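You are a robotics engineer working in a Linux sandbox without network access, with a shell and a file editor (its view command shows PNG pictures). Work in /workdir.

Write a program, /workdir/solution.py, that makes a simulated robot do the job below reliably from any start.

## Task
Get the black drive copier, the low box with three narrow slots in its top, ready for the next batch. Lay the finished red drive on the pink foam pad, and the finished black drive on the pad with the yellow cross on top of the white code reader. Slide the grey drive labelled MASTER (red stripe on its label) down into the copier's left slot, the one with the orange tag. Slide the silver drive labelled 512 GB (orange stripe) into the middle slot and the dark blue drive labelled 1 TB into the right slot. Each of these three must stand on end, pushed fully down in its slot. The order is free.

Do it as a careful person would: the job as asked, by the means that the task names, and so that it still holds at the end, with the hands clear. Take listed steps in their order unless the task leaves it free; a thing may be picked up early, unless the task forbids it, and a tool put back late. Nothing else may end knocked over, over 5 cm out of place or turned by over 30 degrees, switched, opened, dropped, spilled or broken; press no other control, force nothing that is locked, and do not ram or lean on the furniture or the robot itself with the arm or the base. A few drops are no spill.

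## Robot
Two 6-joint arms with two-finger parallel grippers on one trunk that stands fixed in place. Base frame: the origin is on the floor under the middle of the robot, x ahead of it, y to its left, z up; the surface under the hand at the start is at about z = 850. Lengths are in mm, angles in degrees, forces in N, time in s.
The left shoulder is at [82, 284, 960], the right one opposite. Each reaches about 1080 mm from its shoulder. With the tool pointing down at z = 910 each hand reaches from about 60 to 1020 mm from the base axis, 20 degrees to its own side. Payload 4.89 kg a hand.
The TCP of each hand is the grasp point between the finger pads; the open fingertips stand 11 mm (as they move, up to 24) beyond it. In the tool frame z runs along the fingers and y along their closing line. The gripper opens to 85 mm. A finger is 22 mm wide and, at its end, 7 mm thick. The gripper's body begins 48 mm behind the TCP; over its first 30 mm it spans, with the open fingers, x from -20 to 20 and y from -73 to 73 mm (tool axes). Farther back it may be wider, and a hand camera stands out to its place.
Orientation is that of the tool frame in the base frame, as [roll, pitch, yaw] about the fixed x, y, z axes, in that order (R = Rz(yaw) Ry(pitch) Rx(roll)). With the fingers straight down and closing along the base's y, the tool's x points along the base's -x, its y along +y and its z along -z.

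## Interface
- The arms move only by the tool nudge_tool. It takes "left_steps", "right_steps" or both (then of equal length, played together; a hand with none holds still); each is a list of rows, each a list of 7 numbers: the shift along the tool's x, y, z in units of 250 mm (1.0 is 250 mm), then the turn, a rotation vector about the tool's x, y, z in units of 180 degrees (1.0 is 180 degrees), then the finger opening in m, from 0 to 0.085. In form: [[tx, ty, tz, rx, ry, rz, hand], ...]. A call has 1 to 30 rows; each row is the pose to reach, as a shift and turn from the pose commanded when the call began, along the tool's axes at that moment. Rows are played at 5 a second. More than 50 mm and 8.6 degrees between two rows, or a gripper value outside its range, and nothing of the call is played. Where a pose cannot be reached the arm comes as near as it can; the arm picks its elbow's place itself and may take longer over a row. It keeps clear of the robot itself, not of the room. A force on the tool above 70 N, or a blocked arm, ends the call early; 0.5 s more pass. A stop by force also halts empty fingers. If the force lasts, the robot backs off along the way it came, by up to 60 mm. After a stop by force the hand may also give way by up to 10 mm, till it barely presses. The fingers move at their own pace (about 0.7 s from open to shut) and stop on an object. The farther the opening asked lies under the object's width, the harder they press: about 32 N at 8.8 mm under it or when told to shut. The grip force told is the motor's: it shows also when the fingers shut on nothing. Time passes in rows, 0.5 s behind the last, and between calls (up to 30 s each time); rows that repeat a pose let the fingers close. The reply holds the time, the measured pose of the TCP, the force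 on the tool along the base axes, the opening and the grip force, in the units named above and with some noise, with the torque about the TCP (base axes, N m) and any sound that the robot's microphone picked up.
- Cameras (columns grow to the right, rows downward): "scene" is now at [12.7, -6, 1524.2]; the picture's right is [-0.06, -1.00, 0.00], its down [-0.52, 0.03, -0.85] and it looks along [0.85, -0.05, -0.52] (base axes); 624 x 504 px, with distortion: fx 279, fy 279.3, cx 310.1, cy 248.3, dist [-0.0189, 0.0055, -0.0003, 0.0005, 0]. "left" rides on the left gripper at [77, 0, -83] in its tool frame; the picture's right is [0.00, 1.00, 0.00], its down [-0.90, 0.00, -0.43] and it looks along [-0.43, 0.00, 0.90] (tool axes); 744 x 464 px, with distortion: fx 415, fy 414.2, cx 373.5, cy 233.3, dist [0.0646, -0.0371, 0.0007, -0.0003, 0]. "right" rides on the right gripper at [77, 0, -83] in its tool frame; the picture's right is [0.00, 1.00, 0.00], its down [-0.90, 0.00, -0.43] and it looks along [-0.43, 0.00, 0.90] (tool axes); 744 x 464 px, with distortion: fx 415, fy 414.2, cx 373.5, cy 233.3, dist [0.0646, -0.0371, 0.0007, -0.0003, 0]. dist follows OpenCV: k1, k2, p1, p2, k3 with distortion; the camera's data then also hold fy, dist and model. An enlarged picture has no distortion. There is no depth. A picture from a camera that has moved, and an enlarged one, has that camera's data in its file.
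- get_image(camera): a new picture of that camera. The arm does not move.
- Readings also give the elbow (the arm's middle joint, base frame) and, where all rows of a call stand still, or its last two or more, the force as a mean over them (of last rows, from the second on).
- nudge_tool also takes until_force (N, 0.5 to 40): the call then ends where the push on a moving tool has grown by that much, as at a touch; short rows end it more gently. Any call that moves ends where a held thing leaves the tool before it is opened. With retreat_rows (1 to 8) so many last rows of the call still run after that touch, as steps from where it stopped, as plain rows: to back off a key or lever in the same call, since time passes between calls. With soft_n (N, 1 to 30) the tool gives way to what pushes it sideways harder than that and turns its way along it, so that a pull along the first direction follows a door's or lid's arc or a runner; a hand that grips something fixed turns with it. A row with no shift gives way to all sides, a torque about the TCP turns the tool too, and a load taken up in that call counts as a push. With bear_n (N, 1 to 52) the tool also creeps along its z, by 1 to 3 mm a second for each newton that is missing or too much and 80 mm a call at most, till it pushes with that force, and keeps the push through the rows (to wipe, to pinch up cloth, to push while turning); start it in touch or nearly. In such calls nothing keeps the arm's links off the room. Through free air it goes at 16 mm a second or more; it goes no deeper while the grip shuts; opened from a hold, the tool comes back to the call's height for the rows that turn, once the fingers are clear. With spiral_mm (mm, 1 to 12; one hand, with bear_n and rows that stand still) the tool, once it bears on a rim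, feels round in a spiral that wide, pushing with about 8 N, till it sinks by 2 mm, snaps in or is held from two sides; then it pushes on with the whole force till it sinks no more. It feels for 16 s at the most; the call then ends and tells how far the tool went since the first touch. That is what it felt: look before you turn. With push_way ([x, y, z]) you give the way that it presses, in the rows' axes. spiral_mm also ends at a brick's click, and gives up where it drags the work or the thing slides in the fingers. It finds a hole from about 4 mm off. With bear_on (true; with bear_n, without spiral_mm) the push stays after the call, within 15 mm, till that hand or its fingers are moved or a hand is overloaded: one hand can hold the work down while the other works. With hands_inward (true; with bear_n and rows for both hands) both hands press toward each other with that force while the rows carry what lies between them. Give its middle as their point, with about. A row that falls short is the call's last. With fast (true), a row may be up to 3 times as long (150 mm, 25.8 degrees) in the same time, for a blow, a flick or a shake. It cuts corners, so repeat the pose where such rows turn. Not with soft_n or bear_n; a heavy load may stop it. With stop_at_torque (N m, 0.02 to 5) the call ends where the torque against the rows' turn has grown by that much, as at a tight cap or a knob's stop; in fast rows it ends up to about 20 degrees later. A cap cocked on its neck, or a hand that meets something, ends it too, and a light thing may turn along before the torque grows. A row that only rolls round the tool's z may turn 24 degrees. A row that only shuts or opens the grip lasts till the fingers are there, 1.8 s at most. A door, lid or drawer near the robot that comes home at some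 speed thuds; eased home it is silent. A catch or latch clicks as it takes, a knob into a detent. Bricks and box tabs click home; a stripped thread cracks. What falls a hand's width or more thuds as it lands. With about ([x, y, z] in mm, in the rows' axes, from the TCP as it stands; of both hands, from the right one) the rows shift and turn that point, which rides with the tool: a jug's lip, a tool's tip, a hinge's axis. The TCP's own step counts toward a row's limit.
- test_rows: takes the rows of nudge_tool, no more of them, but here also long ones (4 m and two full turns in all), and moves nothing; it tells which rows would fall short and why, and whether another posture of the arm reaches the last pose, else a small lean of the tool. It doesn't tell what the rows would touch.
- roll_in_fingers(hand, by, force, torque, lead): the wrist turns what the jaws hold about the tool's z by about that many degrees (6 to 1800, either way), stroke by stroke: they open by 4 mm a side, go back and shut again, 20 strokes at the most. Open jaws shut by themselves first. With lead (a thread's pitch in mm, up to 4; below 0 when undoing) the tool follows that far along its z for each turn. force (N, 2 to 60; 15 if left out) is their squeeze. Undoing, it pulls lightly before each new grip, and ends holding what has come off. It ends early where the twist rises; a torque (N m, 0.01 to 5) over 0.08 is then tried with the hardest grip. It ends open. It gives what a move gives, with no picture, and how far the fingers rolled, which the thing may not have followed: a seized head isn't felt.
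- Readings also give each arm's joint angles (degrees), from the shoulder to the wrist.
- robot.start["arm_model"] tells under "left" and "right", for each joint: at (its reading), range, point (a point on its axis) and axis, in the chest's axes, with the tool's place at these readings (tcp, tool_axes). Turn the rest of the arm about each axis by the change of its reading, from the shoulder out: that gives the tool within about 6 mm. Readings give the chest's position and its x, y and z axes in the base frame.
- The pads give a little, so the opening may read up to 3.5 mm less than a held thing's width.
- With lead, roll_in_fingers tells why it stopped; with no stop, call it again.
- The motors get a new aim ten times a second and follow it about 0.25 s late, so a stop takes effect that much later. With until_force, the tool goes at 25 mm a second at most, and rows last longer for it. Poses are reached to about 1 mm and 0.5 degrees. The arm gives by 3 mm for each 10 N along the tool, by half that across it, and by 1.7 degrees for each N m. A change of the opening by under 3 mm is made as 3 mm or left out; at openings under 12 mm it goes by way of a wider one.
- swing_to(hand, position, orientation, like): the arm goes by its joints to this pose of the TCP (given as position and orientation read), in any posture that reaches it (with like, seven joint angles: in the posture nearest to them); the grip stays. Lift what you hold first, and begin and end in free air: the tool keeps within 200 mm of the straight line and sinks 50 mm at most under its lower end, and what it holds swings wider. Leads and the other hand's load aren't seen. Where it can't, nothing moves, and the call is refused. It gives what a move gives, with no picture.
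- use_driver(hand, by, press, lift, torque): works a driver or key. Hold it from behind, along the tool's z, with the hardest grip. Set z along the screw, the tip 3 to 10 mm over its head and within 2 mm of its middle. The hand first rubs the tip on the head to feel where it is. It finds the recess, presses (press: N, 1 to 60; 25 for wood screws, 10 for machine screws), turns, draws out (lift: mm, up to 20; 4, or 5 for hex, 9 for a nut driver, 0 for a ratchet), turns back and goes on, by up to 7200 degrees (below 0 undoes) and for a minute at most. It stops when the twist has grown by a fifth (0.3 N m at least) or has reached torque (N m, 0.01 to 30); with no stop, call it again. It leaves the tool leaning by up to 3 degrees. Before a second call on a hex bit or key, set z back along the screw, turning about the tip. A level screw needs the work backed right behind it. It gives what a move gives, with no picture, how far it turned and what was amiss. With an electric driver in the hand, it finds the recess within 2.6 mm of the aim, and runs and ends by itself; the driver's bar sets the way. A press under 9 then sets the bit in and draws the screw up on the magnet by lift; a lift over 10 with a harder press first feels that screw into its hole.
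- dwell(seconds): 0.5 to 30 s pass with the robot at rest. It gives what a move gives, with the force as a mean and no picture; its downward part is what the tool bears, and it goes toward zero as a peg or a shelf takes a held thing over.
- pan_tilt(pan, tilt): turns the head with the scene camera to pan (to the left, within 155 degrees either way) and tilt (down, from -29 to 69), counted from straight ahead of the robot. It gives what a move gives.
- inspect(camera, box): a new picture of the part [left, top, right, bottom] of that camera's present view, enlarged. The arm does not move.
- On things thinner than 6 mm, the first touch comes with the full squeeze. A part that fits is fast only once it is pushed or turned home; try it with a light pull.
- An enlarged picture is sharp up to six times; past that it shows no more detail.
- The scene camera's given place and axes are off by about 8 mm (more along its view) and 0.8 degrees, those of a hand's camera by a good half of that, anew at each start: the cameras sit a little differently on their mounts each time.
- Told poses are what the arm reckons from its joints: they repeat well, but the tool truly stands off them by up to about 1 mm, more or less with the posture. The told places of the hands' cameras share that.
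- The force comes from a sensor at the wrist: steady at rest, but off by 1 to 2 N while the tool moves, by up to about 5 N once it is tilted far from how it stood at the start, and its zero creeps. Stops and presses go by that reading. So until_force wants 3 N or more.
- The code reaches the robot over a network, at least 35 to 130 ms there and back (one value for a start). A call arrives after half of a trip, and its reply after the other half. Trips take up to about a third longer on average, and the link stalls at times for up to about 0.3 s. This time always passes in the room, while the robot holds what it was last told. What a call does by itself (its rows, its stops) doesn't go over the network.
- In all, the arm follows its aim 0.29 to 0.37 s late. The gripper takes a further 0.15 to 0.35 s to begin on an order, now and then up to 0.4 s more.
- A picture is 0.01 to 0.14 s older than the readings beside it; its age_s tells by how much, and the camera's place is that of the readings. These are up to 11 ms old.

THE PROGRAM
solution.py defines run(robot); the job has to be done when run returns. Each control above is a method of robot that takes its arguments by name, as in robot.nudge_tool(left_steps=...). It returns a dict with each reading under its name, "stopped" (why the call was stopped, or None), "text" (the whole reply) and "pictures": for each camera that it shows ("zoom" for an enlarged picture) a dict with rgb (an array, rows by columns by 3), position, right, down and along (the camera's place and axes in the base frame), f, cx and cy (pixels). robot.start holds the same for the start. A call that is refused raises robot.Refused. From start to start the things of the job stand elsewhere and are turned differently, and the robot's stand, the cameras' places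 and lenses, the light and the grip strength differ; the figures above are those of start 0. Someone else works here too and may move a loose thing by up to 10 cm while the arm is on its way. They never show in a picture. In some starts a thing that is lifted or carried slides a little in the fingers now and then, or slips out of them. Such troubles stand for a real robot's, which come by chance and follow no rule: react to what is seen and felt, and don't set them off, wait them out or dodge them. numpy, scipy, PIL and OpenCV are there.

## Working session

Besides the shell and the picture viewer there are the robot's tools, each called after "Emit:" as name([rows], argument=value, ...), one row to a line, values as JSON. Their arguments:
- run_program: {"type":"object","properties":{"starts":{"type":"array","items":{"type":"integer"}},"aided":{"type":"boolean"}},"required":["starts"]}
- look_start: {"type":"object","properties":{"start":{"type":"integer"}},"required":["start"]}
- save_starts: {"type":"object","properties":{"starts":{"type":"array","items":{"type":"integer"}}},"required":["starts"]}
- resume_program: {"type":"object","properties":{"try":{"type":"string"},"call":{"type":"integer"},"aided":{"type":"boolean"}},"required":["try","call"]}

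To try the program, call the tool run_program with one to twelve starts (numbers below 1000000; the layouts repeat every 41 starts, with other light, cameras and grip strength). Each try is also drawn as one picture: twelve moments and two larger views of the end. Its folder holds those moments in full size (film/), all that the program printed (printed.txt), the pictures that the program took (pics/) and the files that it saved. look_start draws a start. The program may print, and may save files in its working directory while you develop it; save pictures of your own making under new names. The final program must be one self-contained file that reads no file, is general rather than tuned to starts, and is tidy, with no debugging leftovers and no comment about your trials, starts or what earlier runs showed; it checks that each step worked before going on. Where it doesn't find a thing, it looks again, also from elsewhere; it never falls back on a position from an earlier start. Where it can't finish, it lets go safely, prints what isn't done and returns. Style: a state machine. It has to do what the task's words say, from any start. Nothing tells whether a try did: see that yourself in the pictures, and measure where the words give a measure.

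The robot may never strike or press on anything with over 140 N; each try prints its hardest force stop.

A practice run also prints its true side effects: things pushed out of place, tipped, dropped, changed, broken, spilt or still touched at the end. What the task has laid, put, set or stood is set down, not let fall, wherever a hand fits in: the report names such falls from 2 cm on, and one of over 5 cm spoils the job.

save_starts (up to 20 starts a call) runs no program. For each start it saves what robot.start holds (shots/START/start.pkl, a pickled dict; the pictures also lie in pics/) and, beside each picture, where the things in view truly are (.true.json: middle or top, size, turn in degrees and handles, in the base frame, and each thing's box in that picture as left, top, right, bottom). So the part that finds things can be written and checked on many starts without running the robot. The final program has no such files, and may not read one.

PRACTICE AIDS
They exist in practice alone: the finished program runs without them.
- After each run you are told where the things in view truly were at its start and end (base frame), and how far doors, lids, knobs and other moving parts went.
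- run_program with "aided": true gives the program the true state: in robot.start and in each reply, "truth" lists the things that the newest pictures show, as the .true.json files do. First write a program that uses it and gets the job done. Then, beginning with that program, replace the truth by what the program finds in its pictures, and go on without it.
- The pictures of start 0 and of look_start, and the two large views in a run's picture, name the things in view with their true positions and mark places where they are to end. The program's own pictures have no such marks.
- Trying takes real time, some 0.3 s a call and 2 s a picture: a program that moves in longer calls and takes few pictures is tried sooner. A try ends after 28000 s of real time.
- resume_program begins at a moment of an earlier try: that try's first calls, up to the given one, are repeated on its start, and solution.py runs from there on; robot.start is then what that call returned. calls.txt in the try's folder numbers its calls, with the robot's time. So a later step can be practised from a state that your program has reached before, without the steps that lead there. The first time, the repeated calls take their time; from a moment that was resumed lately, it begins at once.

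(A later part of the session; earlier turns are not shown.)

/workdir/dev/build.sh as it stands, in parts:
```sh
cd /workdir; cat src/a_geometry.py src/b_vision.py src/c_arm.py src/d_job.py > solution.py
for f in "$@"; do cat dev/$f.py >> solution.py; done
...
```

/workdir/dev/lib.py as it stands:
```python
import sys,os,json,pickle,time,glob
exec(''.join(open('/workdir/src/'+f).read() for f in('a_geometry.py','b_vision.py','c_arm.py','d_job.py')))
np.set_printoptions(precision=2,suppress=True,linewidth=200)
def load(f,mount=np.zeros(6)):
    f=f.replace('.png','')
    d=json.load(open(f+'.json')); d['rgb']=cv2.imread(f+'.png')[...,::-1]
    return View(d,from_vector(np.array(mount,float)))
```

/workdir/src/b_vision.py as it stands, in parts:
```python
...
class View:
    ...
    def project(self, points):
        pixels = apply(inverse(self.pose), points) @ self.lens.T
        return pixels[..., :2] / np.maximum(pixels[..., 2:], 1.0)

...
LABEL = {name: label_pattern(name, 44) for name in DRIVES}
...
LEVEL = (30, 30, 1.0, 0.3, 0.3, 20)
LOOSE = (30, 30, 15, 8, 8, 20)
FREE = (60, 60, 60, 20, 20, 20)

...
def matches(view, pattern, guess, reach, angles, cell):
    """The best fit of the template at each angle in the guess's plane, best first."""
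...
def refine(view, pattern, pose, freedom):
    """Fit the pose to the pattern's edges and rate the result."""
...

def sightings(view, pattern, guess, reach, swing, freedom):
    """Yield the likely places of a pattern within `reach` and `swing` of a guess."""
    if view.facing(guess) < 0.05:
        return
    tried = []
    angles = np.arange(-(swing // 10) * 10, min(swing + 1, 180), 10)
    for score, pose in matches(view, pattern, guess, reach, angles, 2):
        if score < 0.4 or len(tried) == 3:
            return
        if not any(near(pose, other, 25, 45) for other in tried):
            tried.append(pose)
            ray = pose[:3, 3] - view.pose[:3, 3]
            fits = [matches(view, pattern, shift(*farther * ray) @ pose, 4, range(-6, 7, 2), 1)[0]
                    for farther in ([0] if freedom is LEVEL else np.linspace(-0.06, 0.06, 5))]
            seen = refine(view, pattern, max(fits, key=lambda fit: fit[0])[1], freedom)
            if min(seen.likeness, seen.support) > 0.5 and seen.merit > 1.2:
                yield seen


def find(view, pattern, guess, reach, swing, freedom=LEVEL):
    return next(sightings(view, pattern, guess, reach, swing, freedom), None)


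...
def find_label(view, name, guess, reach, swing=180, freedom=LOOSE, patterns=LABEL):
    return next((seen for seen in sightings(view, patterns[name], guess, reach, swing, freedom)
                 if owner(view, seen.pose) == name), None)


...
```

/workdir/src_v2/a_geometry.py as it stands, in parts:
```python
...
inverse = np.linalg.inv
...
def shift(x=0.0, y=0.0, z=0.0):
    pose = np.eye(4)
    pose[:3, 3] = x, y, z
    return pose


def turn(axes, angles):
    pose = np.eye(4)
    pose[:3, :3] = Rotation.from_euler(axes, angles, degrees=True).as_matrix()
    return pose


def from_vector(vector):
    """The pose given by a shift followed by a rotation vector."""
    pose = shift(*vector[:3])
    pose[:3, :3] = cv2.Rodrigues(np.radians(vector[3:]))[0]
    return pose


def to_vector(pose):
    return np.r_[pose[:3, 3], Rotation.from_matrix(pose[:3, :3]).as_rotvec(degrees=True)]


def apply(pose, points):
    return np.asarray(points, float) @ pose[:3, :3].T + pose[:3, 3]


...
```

View /workdir/view/m.png

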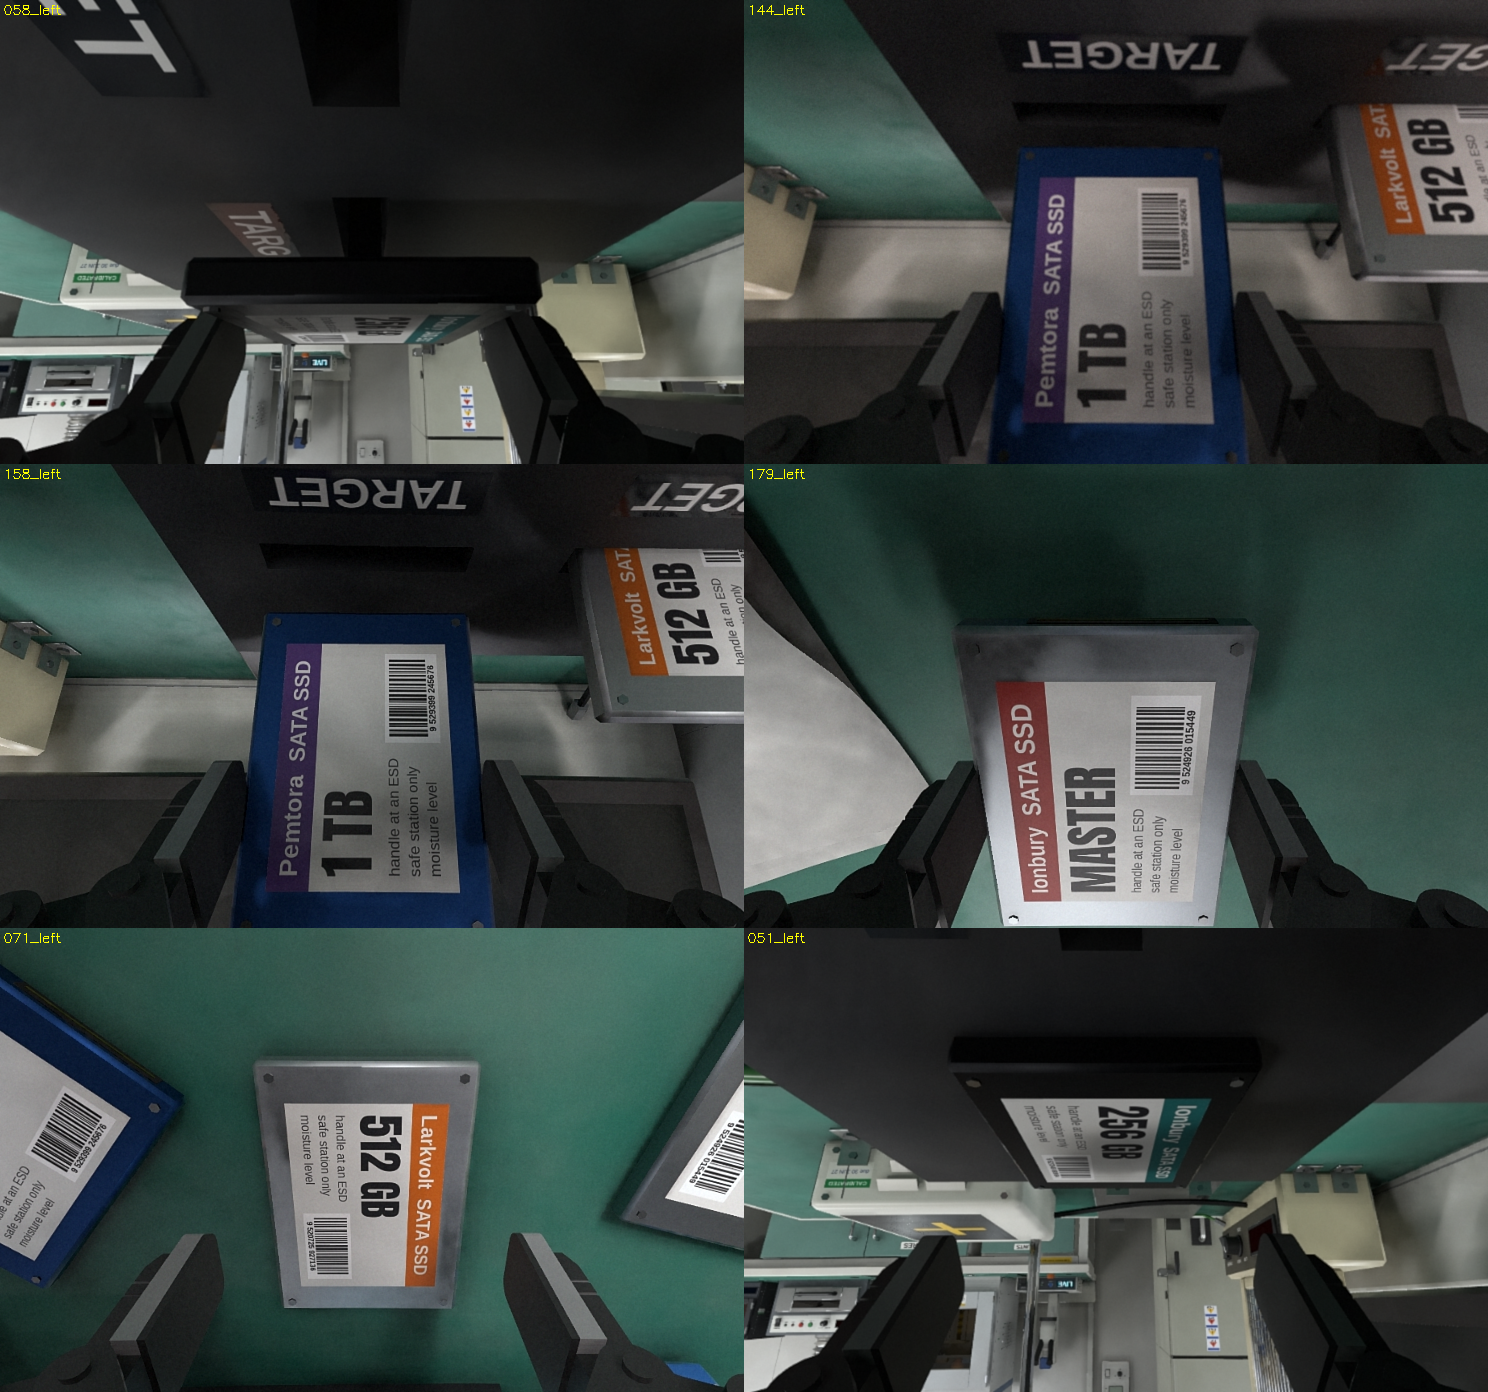

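```bash
cd /workdir && cat > /tmp/t5.py <<'E'
exec(open('/workdir/dev/lib.py').read())
S=pickle.load(open('dev/set.pkl','rb')); rng=np.random.default_rng(1)
_te=trace_edges; log=[]
def trace_edges(view,s,reach,c):
    _te(view,s,reach,c); log.append((s.pose.copy(),s.rays.copy(),s.weights.copy()))
rows=[]
for key in ('start3/pics/071','start3/pics/179','start1/pics/129'):
  s=[s for s in S if key in s['pic']][0]; v=load(s['pic'],s['mount'])
  for rep in range(30):
    log.clear()
    if s['kind']=='held': g=s['pose']@from_vector(rng.uniform(-1,1,6)*(6,1,3,1,5,1)); f=find(v,LABEL[s['name']],g,30,10,LOOSE)
    else: g=shift(*rng.uniform(-1,1,3)*(8,8,10))@s['pose']@turn('z',rng.uniform(-5,5)); f=find_label(v,s['name'],g,60,10)
    if f and f.support<.8: break
  else: continue
  ims=[]
  for pose,rays,w in log[:4]:
    print(key,to_vector(inverse(s['pose'])@pose))
    im=cv2.resize(v.rgb[...,::-1],None,fx=1.5,fy=1.5,interpolation=cv2.INTER_CUBIC)
    for p in v.project(apply(pose,f.pattern.points)): cv2.circle(im,tuple(((p+.5)*1.5-.5).round().astype(int)),1,(255,0,0),-1)
    for p,ww in zip(v.project(apply(v.pose,rays)),w): cv2.circle(im,tuple(((p+.5)*1.5-.5).round().astype(int)),2,(0,255,0) if ww>.5 else (0,255,255) if ww>.1 else (255,0,255),-1)
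    c=(v.project(s['pose'][:3,3])*1.5).astype(int); y0=min(max(c[1]-220,0),im.shape[0]-420)
    ims.append(im[y0:y0+420,c[0]-195:c[0]+195])
  rows.append(np.hstack(ims))
cv2.imwrite('view/m.png',np.vstack(rows))
E
python3 /tmp/t5.py
```

```text
start3/pics/179 [ 0.29  1.03 -2.64 -0.02 -2.87 -0.73]
start3/pics/179 [ 1.27  0.51 -0.95  0.25 -5.25 -0.6 ]
start3/pics/179 [ 1.1   0.52 -0.79  0.53 -4.7  -0.66]
start3/pics/179 [ 0.94  0.65 -1.07  1.71 -4.57 -0.96]
start1/pics/129 [-0.94 -0.42 -1.23  0.54  0.26 -0.7 ]
start1/pics/129 [-0.48 -0.04 -1.51  0.33 -0.42 -0.46]
start1/pics/129 [-0.09 -0.2  -0.91 -0.25 -0.47 -0.28]
start1/pics/129 [-0.03 -0.18 -0.78 -0.02 -0.4  -0.34]
```

View /workdir/view/m.png

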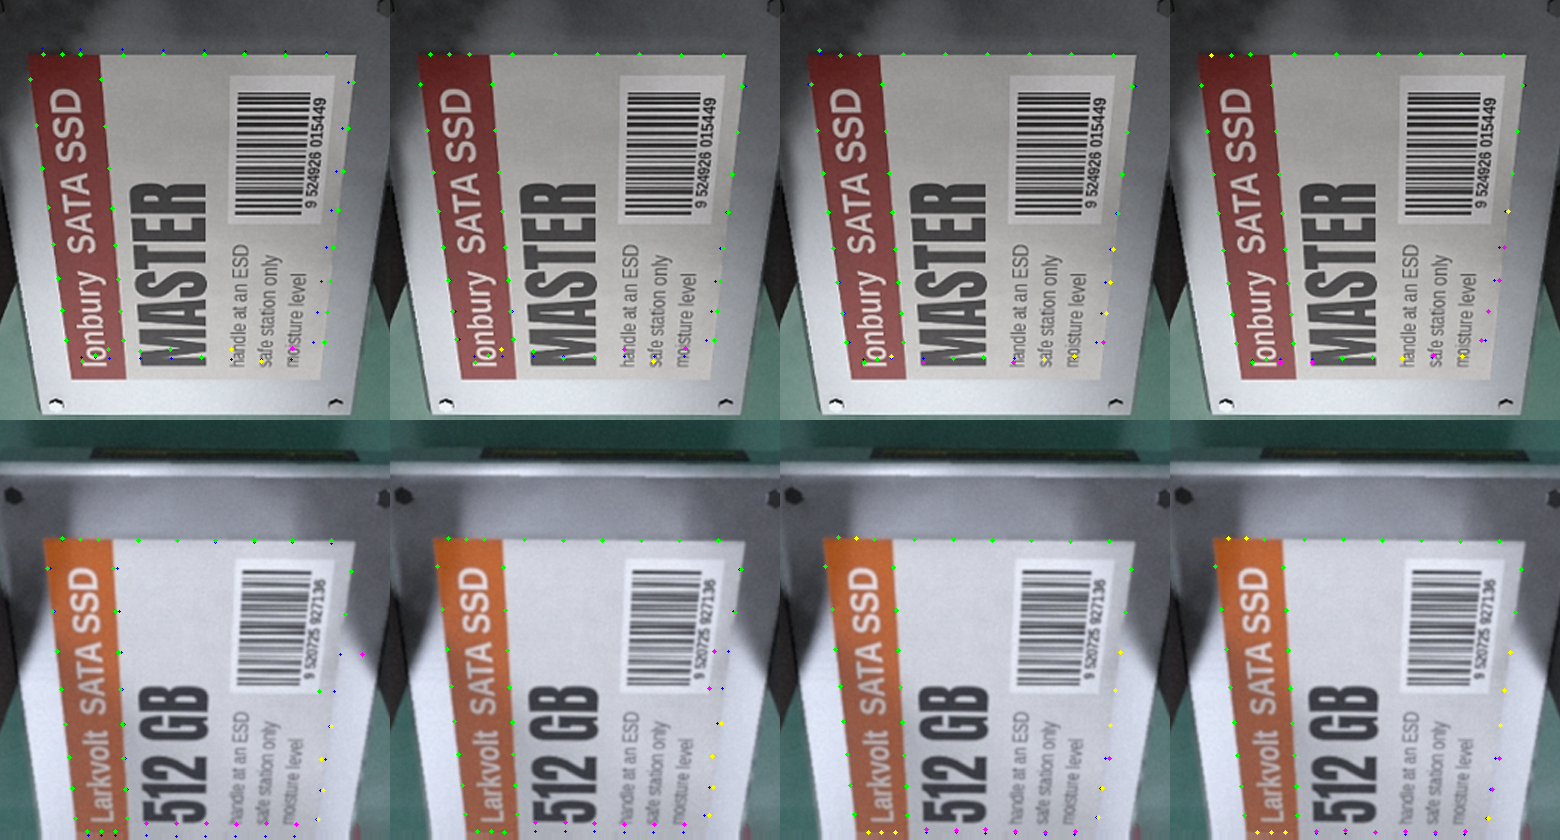

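```bash
cd /workdir && python3 - <<'E'
p='src/b_vision.py'; s=open(p).read()
a=s.index("            ray = pose[:3, 3] - view.pose[:3, 3]"); b=s.index("            if min(seen.likeness, seen.support)")
s=s[:a]+"            seen = best_fit(view, pattern, pose, freedom)\n"+s[b:]
s=s.replace('''def sightings(view''','''def best_fit(view, pattern, pose, freedom):
    """Refine a rough match from several distances and tilts: print can pass for an edge."""
    ray = pose[:3, 3] - view.pose[:3, 3]
    beginnings = [pose]
    if freedom is not LEVEL:
        beginnings += [shift(*farther * ray) @ pose for farther in (-0.05, 0.05)]
        beginnings += [pose @ turn("y", tilt) for tilt in (-6, 6)]
    matched = [matches(view, pattern, one, 4, range(-6, 7, 2), 1)[0][1] for one in beginnings]
    return max((refine(view, pattern, one, freedom) for one in matched),
               key=lambda seen: seen.merit)


def sightings(view''')
s=s.replace('''LOOSE = (30, 30, 15, 8, 8, 20)
''','''HELD = (30, 30, 15, 0.2, 8, 20)
LOOSE = (30, 30, 15, 8, 8, 20)
''')
open(p,'w').write(s)
E
sed -i "s/g,30,10,LOOSE/g,30,10,HELD/; s/(6,1,3,1,5,1)/(6,1,3,.3,6,1)/" dev/t_set.py
python3 dev/t_set.py held,lying,head v | cut -c1-150
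```

```text
head 014_start1 n 8 miss 0 bad 2 med [22.71 -8.04  8.99  0.11  0.02  0.42] p90 [2.44 1.94 5.71 1.25 1.4  0.63] minsup 0.90
     bad 532_zoom black [-1.19  0.01  6.01 -1.11 -1.02  0.15] 0.96 1.00
     bad 532_zoom black [-0.68 -0.24  5.59 -1.16 -1.06  0.16] 0.96 1.00
head 014_start2 n 10 miss 0 bad 3 med [-12.95 -16.14   6.06  -0.26  -0.42  -1.33] p90 [6.47 2.3  4.23 0.64 0.54 0.98] minsup 0.79
     bad 009_zoom silver [ 4.38  0.08 -4.75  0.03  0.09 -0.1 ] 0.85 1.00
     bad 196_zoom black [-6.44  1.88  3.5   0.24 -0.01 -0.  ] 0.96 1.00
     bad 196_zoom black [-6.7   2.03  3.74  0.22  0.02  0.  ] 0.96 1.00
head 014_start21 n 10 miss 0 bad 2 med [ -9.28 -10.18   7.94  -0.56  -0.01  -0.51] p90 [4.64 1.52 3.72 0.69 0.46 0.46] minsup 0.83
     bad 009_zoom silver [ 4.56 -0.08 -3.63 -0.03  0.06 -0.12] 0.89 1.00
     bad 009_zoom silver [ 5.44  0.08 -4.5   0.08 -0.02 -0.13] 0.89 1.00
head 014_start3 n 8 miss 0 bad 2 med [ 3.95 18.85  3.48 -0.72  0.32  0.2 ] p90 [1.4  1.37 6.49 1.84 0.91 0.68] minsup 0.79
     bad 184_zoom master [-1.65 -0.31  6.8  -0.1   0.45 -0.69] 0.95 0.81
     bad 184_zoom master [-1.29 -0.05  6.36 -0.05  0.49 -0.68] 0.95 0.79
head 014_start9 n 10 miss 0 bad 0 med [ 0.14 -4.38 -4.4   0.01  0.   -0.61] p90 [2.06 1.7  3.56 0.45 0.66 0.5 ] minsup 0.86
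held 014_start1 n 58 miss 1 bad 0 med [ 0.25 -0.2  -0.61 -0.02 -0.09  0.01] p90 [1.01 0.57 0.33 0.23 0.36 0.37] minsup 0.71
     miss 057_left black
held 014_start2 n 40 miss 3 bad 0 med [ 0.27  0.02 -0.1   0.04 -0.22 -0.16] p90 [0.49 0.32 0.57 0.26 0.31 0.35] minsup 0.60
     miss 058_left black
     miss 058_left black
     miss 060_left black
held 014_start21 n 40 miss 3 bad 0 med [ 0.26 -0.16 -0.11 -0.06 -0.3  -0.22] p90 [0.43 0.38 0.58 0.25 0.5  0.19] minsup 0.81
     miss 059_left black
     miss 059_left black
     miss 061_left black
held 014_start3 n 54 miss 2 bad 0 med [-0.01  0.35 -0.39 -0.03 -0.22  0.  ] p90 [0.51 0.7  0.78 0.25 0.45 0.36] minsup 0.83
     miss 058_left black
     miss 058_left black
held 014_start9 n 36 miss 3 bad 0 med [ 0.03 -0.64 -0.21  0.   -0.1  -0.01] p90 [0.54 0.29 0.75 0.31 0.3  0.55] minsup 0.86
     miss 057_left black
     miss 057_left black
     miss 060_left black
lying 014_start1 n 90 miss 0 bad 0 med [-0.3  -0.03 -0.68  0.05 -0.08 -0.24] p90 [0.7  0.59 0.5  0.75 0.29 0.61] minsup 0.81
lying 014_start2 n 60 miss 0 bad 0 med [ 0.1  -0.15  0.33  0.04  0.03 -0.23] p90 [0.46 0.55 0.34 0.37 0.26 0.72] minsup 0.88
lying 014_start21 n 66 miss 0 bad 2 med [-0.06  0.07  0.82  0.06 -0.08 -0.33] p90 [0.49 0.7  0.49 0.6  0.32 0.67] minsup 0.60
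     bad 053_left black [-0.54 -7.24 -0.34  0.15  1.93  0.5 ] 0.77 0.71
     bad 053_left black [ 0.43 -0.91  1.01  0.65 -2.35  1.14] 0.82 0.60
lying 014_start3 n 74 miss 0 bad 3 med [-0.06 -0.18  0.86  0.04 -0.15  0.5 ] p90 [0.77 0.74 0.57 0.69 0.71 0.29] minsup 0.69
     bad 017_left master [  0.93   8.4  -14.09  10.65  -1.48  -0.73] 0.77 0.90
     bad 017_left master [  0.94   8.38 -14.05  10.63  -1.5   -0.74] 0.78 0.90
     bad 066_left black [-3.9  19.44  6.49 -0.64  1.14 -1.14] 0.64 0.69
lying 014_start9 n 58 miss 0 bad 6 med [ 0.4   0.57  3.48  0.12 -0.04 -0.13] p90 [1.41 1.25 0.92 0.62 0.32 0.51] minsup 0.74
     bad 071_left silver [ 1.08  1.24 -1.58  1.08 -2.82 -1.46] 0.74 0.74
     bad 071_left silver [ 1.07  1.25 -1.56  1.07 -2.83 -1.46] 0.74 0.74
     bad 255_left blue [ 1.74 -0.12 -0.82  0.61  0.39  0.18] 0.95 1.00
     bad 255_left blue [ 1.74 -0.12 -0.82  0.61  0.37  0.18] 0.95 1.00
     bad 405_left master [ 1.74 -0.02 -1.21 -0.05  0.02 -0.48] 0.84 1.00
     bad 405_left master [ 1.74 -0.02 -1.21 -0.06  0.01 -0.48] 0.84 1.00
secs 140.08555722236633
```

```bash
cd /workdir && python3 - <<'E'
import json,glob,collections
Z=collections.defaultdict(set)
for f in glob.glob('shots/*/pics/*scene.true.json'):
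    t=json.load(open(f)); t=t['things'] if isinstance(t,dict) else t
    for x in t: Z[x['name']].add((x.get('centre') or x.get('top'))[2])
for k,v in Z.items(): print(k,sorted(v))
E
cat dev/mock.py dev/t_mock.py
```

```text
solid-state drive [855.0, 935.0]
antistatic foam pad [863.0]
code reader pad [912.0]
desiccator door [1114.0]
solvent dispenser [894.0]
desiccator nitrogen valve [900.0]
cleanroom wiper [853.0]
antistatic brush [857.0]
desiccator power switch [896.0]
flash drive [855.0]
memory card [852.0]
pen [855.0]
drive copier mode dial [891.0]
drive copier power switch [885.0]
code reader scan button [886.0]
drive copier stop button [896.0]
drive copier start button [896.0]
drive copier source slot [890.0]
memory module [1122.0]
"""Crude kinematic stand-in for the robot, for checking the program's logic offline."""
import numpy as np, cv2, json, pickle, itertools
from scipy.spatial.transform import Rotation as Rot
import solution as S
from solution import shift,turn,apply,inverse,from_vector,to_vector,corners,DRIVE,FOAM,norm
def tex(pat,hx,hy,base,off=(0,0)):
    x,y=np.meshgrid((np.arange(int(hx*2*4))+.5)/4-hx,(np.arange(int(hy*2*4))+.5)/4-hy)
    return pat.colour_at(np.dstack([x-off[0],y-off[1]]))
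TEX={n:tex(S.LABEL[n],50,35,None) for n in S.DRIVES}
t=tex(S.TAGGED_SLOT,85,180,None,(5,110))
for v in(0,-110): t=np.where(tex(S.SLOT,85,180,None,(5,v))<30,24,t)
TEX['copier']=t.astype(np.float32); TEX['reader']=tex(S.CROSS,85,100,None)
COL={**S.CASE,'copier':(55,58,64),'reader':(180,178,170),'foam':(200,125,140)}
class Refused(Exception): pass
class Mock:
    Refused=Refused
    def __init__(s,n,seed=0,hook=None):
        s.rng=np.random.default_rng(seed); s.hook=hook
        s.start=pickle.load(open(f'/workdir/shots/{n}/start.pkl','rb'))
        th=json.load(open(f'/workdir/shots/{n}/pics/000_scene.true.json'))['things']
        T=sorted([t for t in th if t['name']=='solid-state drive'],key=lambda t:(t['centre'][2],t['centre'][1]))
        s.P={k:shift(*t['centre'])@shift(z=-.25)@turn('z',t['yaw']) for k,t in zip(('blue','silver','master','black','red'),T)}
        s.B=B=shift(*T[4]['centre'][:2],930)@turn('z',T[4]['yaw']+90); s.X=B@shift(-168,-415,-18)
        s.P['foam']=B@shift(-195,-105,-67.5)
        s.tool={h:shift(*s.start[h+'_position'])@turn('xyz',s.start[h+'_orientation']) for h in('left','right')}
        s.w={'left':85.,'right':85.}; s.held={}; s.t=0; s.n=0; s.pics=0; s.pt=s.start['head pan, tilt']; s.events=[]
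        s.mount={c:from_vector(s.rng.normal(size=6)*np.repeat([2.5,.27],3)*(1.8 if c=='scene' else 1)) for c in('left','right','scene')}
        s.room=S.Room(S.boxes_about(B,S.AROUND_COPIER)+S.boxes_about(s.X,S.AROUND_READER)); s.arms={h:S.Arm(s,h) for h in s.tool}; s.minclear=99
    def reply(s,stopped=None):
        r={'stopped':stopped,'text':stopped or '','pictures':{},'time_s':round(s.t,1)}
        for h,T in s.tool.items():
            r[h+'_position']=T[:3,3].round(1).tolist(); r[h+'_orientation']=Rot.from_matrix(T[:3,:3]).as_euler('xyz',degrees=True).round(1).tolist()
            r[h+'_grip_width']=s.w[h]; r[h+'_grip_force']=32. if h in s.held else 0.; r[h+'_contact_force']=[0,0,0]
        s.n+=1
        if s.n>2500: raise RuntimeError('endless')
        return r
    def floor(s,pts,but=None):
        z=np.full(len(pts),850.); q=apply(inverse(s.B),pts)
        z[(abs(q[:,0]+5)<85)&(abs(q[:,1])<180)]=930
        for v in(-110,0,110): z[(abs(q[:,0])<7.2)&(abs(q[:,1]-v)<38)]=890
        q=apply(inverse(s.X),pts); z[(abs(q[:,0])<85)&(abs(q[:,1])<100)]=912
        for n,P in s.P.items():
            if n==but: continue
            c=corners(P,FOAM if n=='foam' else DRIVE); hull=cv2.convexHull(c[:,:2].astype(np.float32))
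            ins=np.array([cv2.pointPolygonTest(hull,(float(p[0]),float(p[1])),False)>0 for p in pts]); z[ins]=np.maximum(z[ins],c[:,2].max())
        return z
    def body(s,P): return apply(P,np.array(list(itertools.product((-.5,-.25,0,.25,.5),(-.5,0,.5),(-.5,.5))))*DRIVE)
    def depth(s,h,T):
        p=apply(T,S.finger_marks(s.w[h],0)); n=None
        if h in s.held: n,L=s.held[h]; p=np.vstack([p,s.body(T@L)])
        return (s.floor(p,n)-p[:,2]).max()
    def drop(s,h):
        n,L=s.held.pop(h); p=s.body(s.P[n]); d=(s.floor(p,n)-p[:,2]).max(); s.P[n]=shift(z=d)@s.P[n]
        if d<-8: s.events.append(f'{n} fell {-d:.0f}')
    def nudge_tool(s,left_steps=None,right_steps=None,until_force=None,**kw):
        stop=None
        for h,rows in(('left',left_steps),('right',right_steps)):
            if not rows: continue
            T0=prev=s.tool[h]; Ts=[T0@from_vector(np.array(r[:6])*np.repeat([250,180],3)) for r in rows]
            assert 1<=len(rows)<=30
            for T,r in zip(Ts,rows):
                if not S.near(prev,T,50,8.6) or not 0<=r[6]<=.085: s.events.append('refused'); raise Refused('row too long')
                prev=T
            for T,r in zip(Ts,rows):
                s.t+=.2; w=r[6]*1000
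                if h in s.held:
                    if w>s.w[h]+1: s.drop(h); s.w[h]=w
                else:
                    for n in S.DRIVES:
                        L=inverse(s.tool[h])@s.P[n]
                        for ax,W in((1,70),(2,9.5)):
                            q=apply(inverse(L),[(x,L[1,3],z) for x in(-11,-5,0,5,11) for z in(16,10,0,-10)])
                            if w<W<s.w[h] and abs(L[1,ax])>.97 and abs(L[1,3])<(s.w[h]-W)/2+1 and (abs(q)<DRIVE/2+[0,1,0]).all(1).any():
                                L[1,3]=0; s.held[h]=(n,L); w=W+.1
                    s.w[h]=w
                a=s.tool[h]; v=to_vector(inverse(a)@T); k=int(norm(v[:3])/(.5 if until_force else 10))+1
                for i in range(1,k+1):
                    U=a@from_vector(v*i/k)
                    if s.depth(h,U)>max(.3,s.depth(h,s.tool[h])+.05):
                        stop='touch' if until_force else 'force'
                        if not until_force: s.events.append(f'CRASH at {U[:3,3].round()}')
                        break
                    s.tool[h]=U
                c=s.arms[h].clearance(s.tool[h],s.room); s.minclear=min(s.minclear,c)
                if h in s.held: s.P[s.held[h][0]]=s.tool[h]@s.held[h][1]
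                if s.hook: stop=s.hook(s,h) or stop
                if stop: break
        s.t+=.6
        return s.reply(stop)
    def dwell(s,seconds): s.t+=seconds; return s.reply()
    def pan_tilt(s,pan,tilt): s.pt=[pan,tilt]; return s.reply()
    def cam(s,c):
        p=dict(s.start['pictures'][c]); p.pop('dist'); p['fy']=p['f']
        if c=='scene': T=shift(5,0,1505)@turn('ZY',s.pt); T[:3,:3]=T[:3,:3]@np.array([[0,0,1],[-1,0,0],[0,-1,0]])
        else: T=shift(76.3,0,-83); T[:3,:3]=np.array([[0,1,0],[-.9026,0,-.4305],[-.4305,0,.9026]]).T; T=s.tool[c]@T
        p.update(position=T[:3,3],right=T[:3,0],down=T[:3,1],along=T[:3,2]); return p,T@s.mount[c]
    def render(s,p,T):
        H,W=p['rgb'].shape[:2]; K=np.array([[2*p['f'],0,2*p['cx']+.5],[0,2*p['f'],2*p['cy']+.5],[0,0,1]]); s.pics+=1
        im=np.zeros((2*H,2*W,3),np.uint8); im[:]=(45,100,78); Z=np.zeros((2*H,2*W),np.float32)
        for n,P,size in [('copier',s.B@shift(-5,0,-40),np.array([170,360,80])),('reader',s.X@shift(0,0,-31),np.array([170,200,62]))]+[(n,P,FOAM if n=='foam' else DRIVE) for n,P in s.P.items()]:
            C=inverse(T)@P
            for ax in range(3):
                for sg in(-1,1):
                    a,b=[i for i in range(3) if i!=ax]; o=C[:3,3]+sg*C[:3,ax]*size[ax]/2; nrm=sg*C[:3,ax]
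                    if nrm@o>=0: continue
                    q=np.array([o+i*C[:3,a]*size[a]/2+j*C[:3,b]*size[b]/2 for i in(-1,1) for j in(-1,1)])@K.T
                    if (q[:,2]<5).all(): continue
                    x0,y0,x1,y1=0,0,2*W,2*H
                    if (q[:,2]>5).all(): u=q[:,:2]/q[:,2:]; x0,y0=np.clip(u.min(0)-1,0,[2*W,2*H]).astype(int); x1,y1=np.clip(u.max(0)+2,0,[2*W,2*H]).astype(int)
                    if x1<=x0 or y1<=y0: continue
                    M=inverse(K@np.c_[C[:3,a],C[:3,b],o]).astype(np.float32); X=np.arange(x0,x1,dtype=np.float32)[None]; Y=np.arange(y0,y1,dtype=np.float32)[:,None]
                    u,v,w=[m[0]*X+(m[1]*Y+m[2]) for m in M]; u/=w+1e-12; v/=w+1e-12
                    m=(abs(u)<=size[a]/2)&(abs(v)<=size[b]/2)&(w>Z[y0:y1,x0:x1]); Z[y0:y1,x0:x1][m]=w[m]
                    if ax==2 and sg==1 and n in TEX: t=TEX[n]; im[y0:y1,x0:x1][m]=t[np.minimum((v[m]+size[b]/2)*4,t.shape[0]-1).astype(int),np.minimum((u[m]+size[a]/2)*4,t.shape[1]-1).astype(int)]
                    else: im[y0:y1,x0:x1][m]=np.array(COL[n])*(1 if ax==2 else .8)
        im=cv2.resize(im,(W,H),interpolation=cv2.INTER_AREA); p['rgb']=np.clip(im+s.rng.normal(size=(H,W,1))*2,0,255).astype(np.uint8); s.lastpic=p['rgb']; return p
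    def get_image(s,camera): return {'pictures':{camera:s.render(*s.cam(camera))},'stopped':None,'text':''}
    def inspect(s,camera,box):
        p,T=s.cam(camera); H,W=p['rgb'].shape[:2]; assert 0<=box[0]<box[2]<=W and 0<=box[1]<box[3]<=H,box
        k=W/(box[2]-box[0]); p.update(f=p['f']*k,cx=(p['cx']-box[0])*k,cy=(p['cy']-box[1])*k); p.pop('fy')
        return {'pictures':{'zoom':s.render(p,T)},'stopped':None,'text':''}
    def result(s):
        bad=[]
        for n,v in S.SLOT_OFFSET.items():
            if norm((inverse(s.B)@s.P[n])[:3,3]-(0,v,10))>5: bad.append(n)
        if norm((inverse(s.P['foam'])@s.P['red'])[:3,3]-(0,0,17.25))>10: bad.append('red')
        if norm((inverse(s.X)@s.P['black'])[:3,3]-(0,0,4.75))>15: bad.append('black')
        return bad
import sys,time; sys.path[:0]=['/workdir','/workdir/dev']
import cv2; cv2.setNumThreads(1)
from mock import *
for n in map(int,sys.argv[1:]):
    m=Mock(n,n); t=time.time(); S.run(m); print('==',n,'BAD' if m.result() else 'ok',m.result(),m.events,'t',round(m.t),'calls',m.n,'pics',m.pics,'minclear',round(m.minclear,1),'cpu',round(time.time()-t))
```

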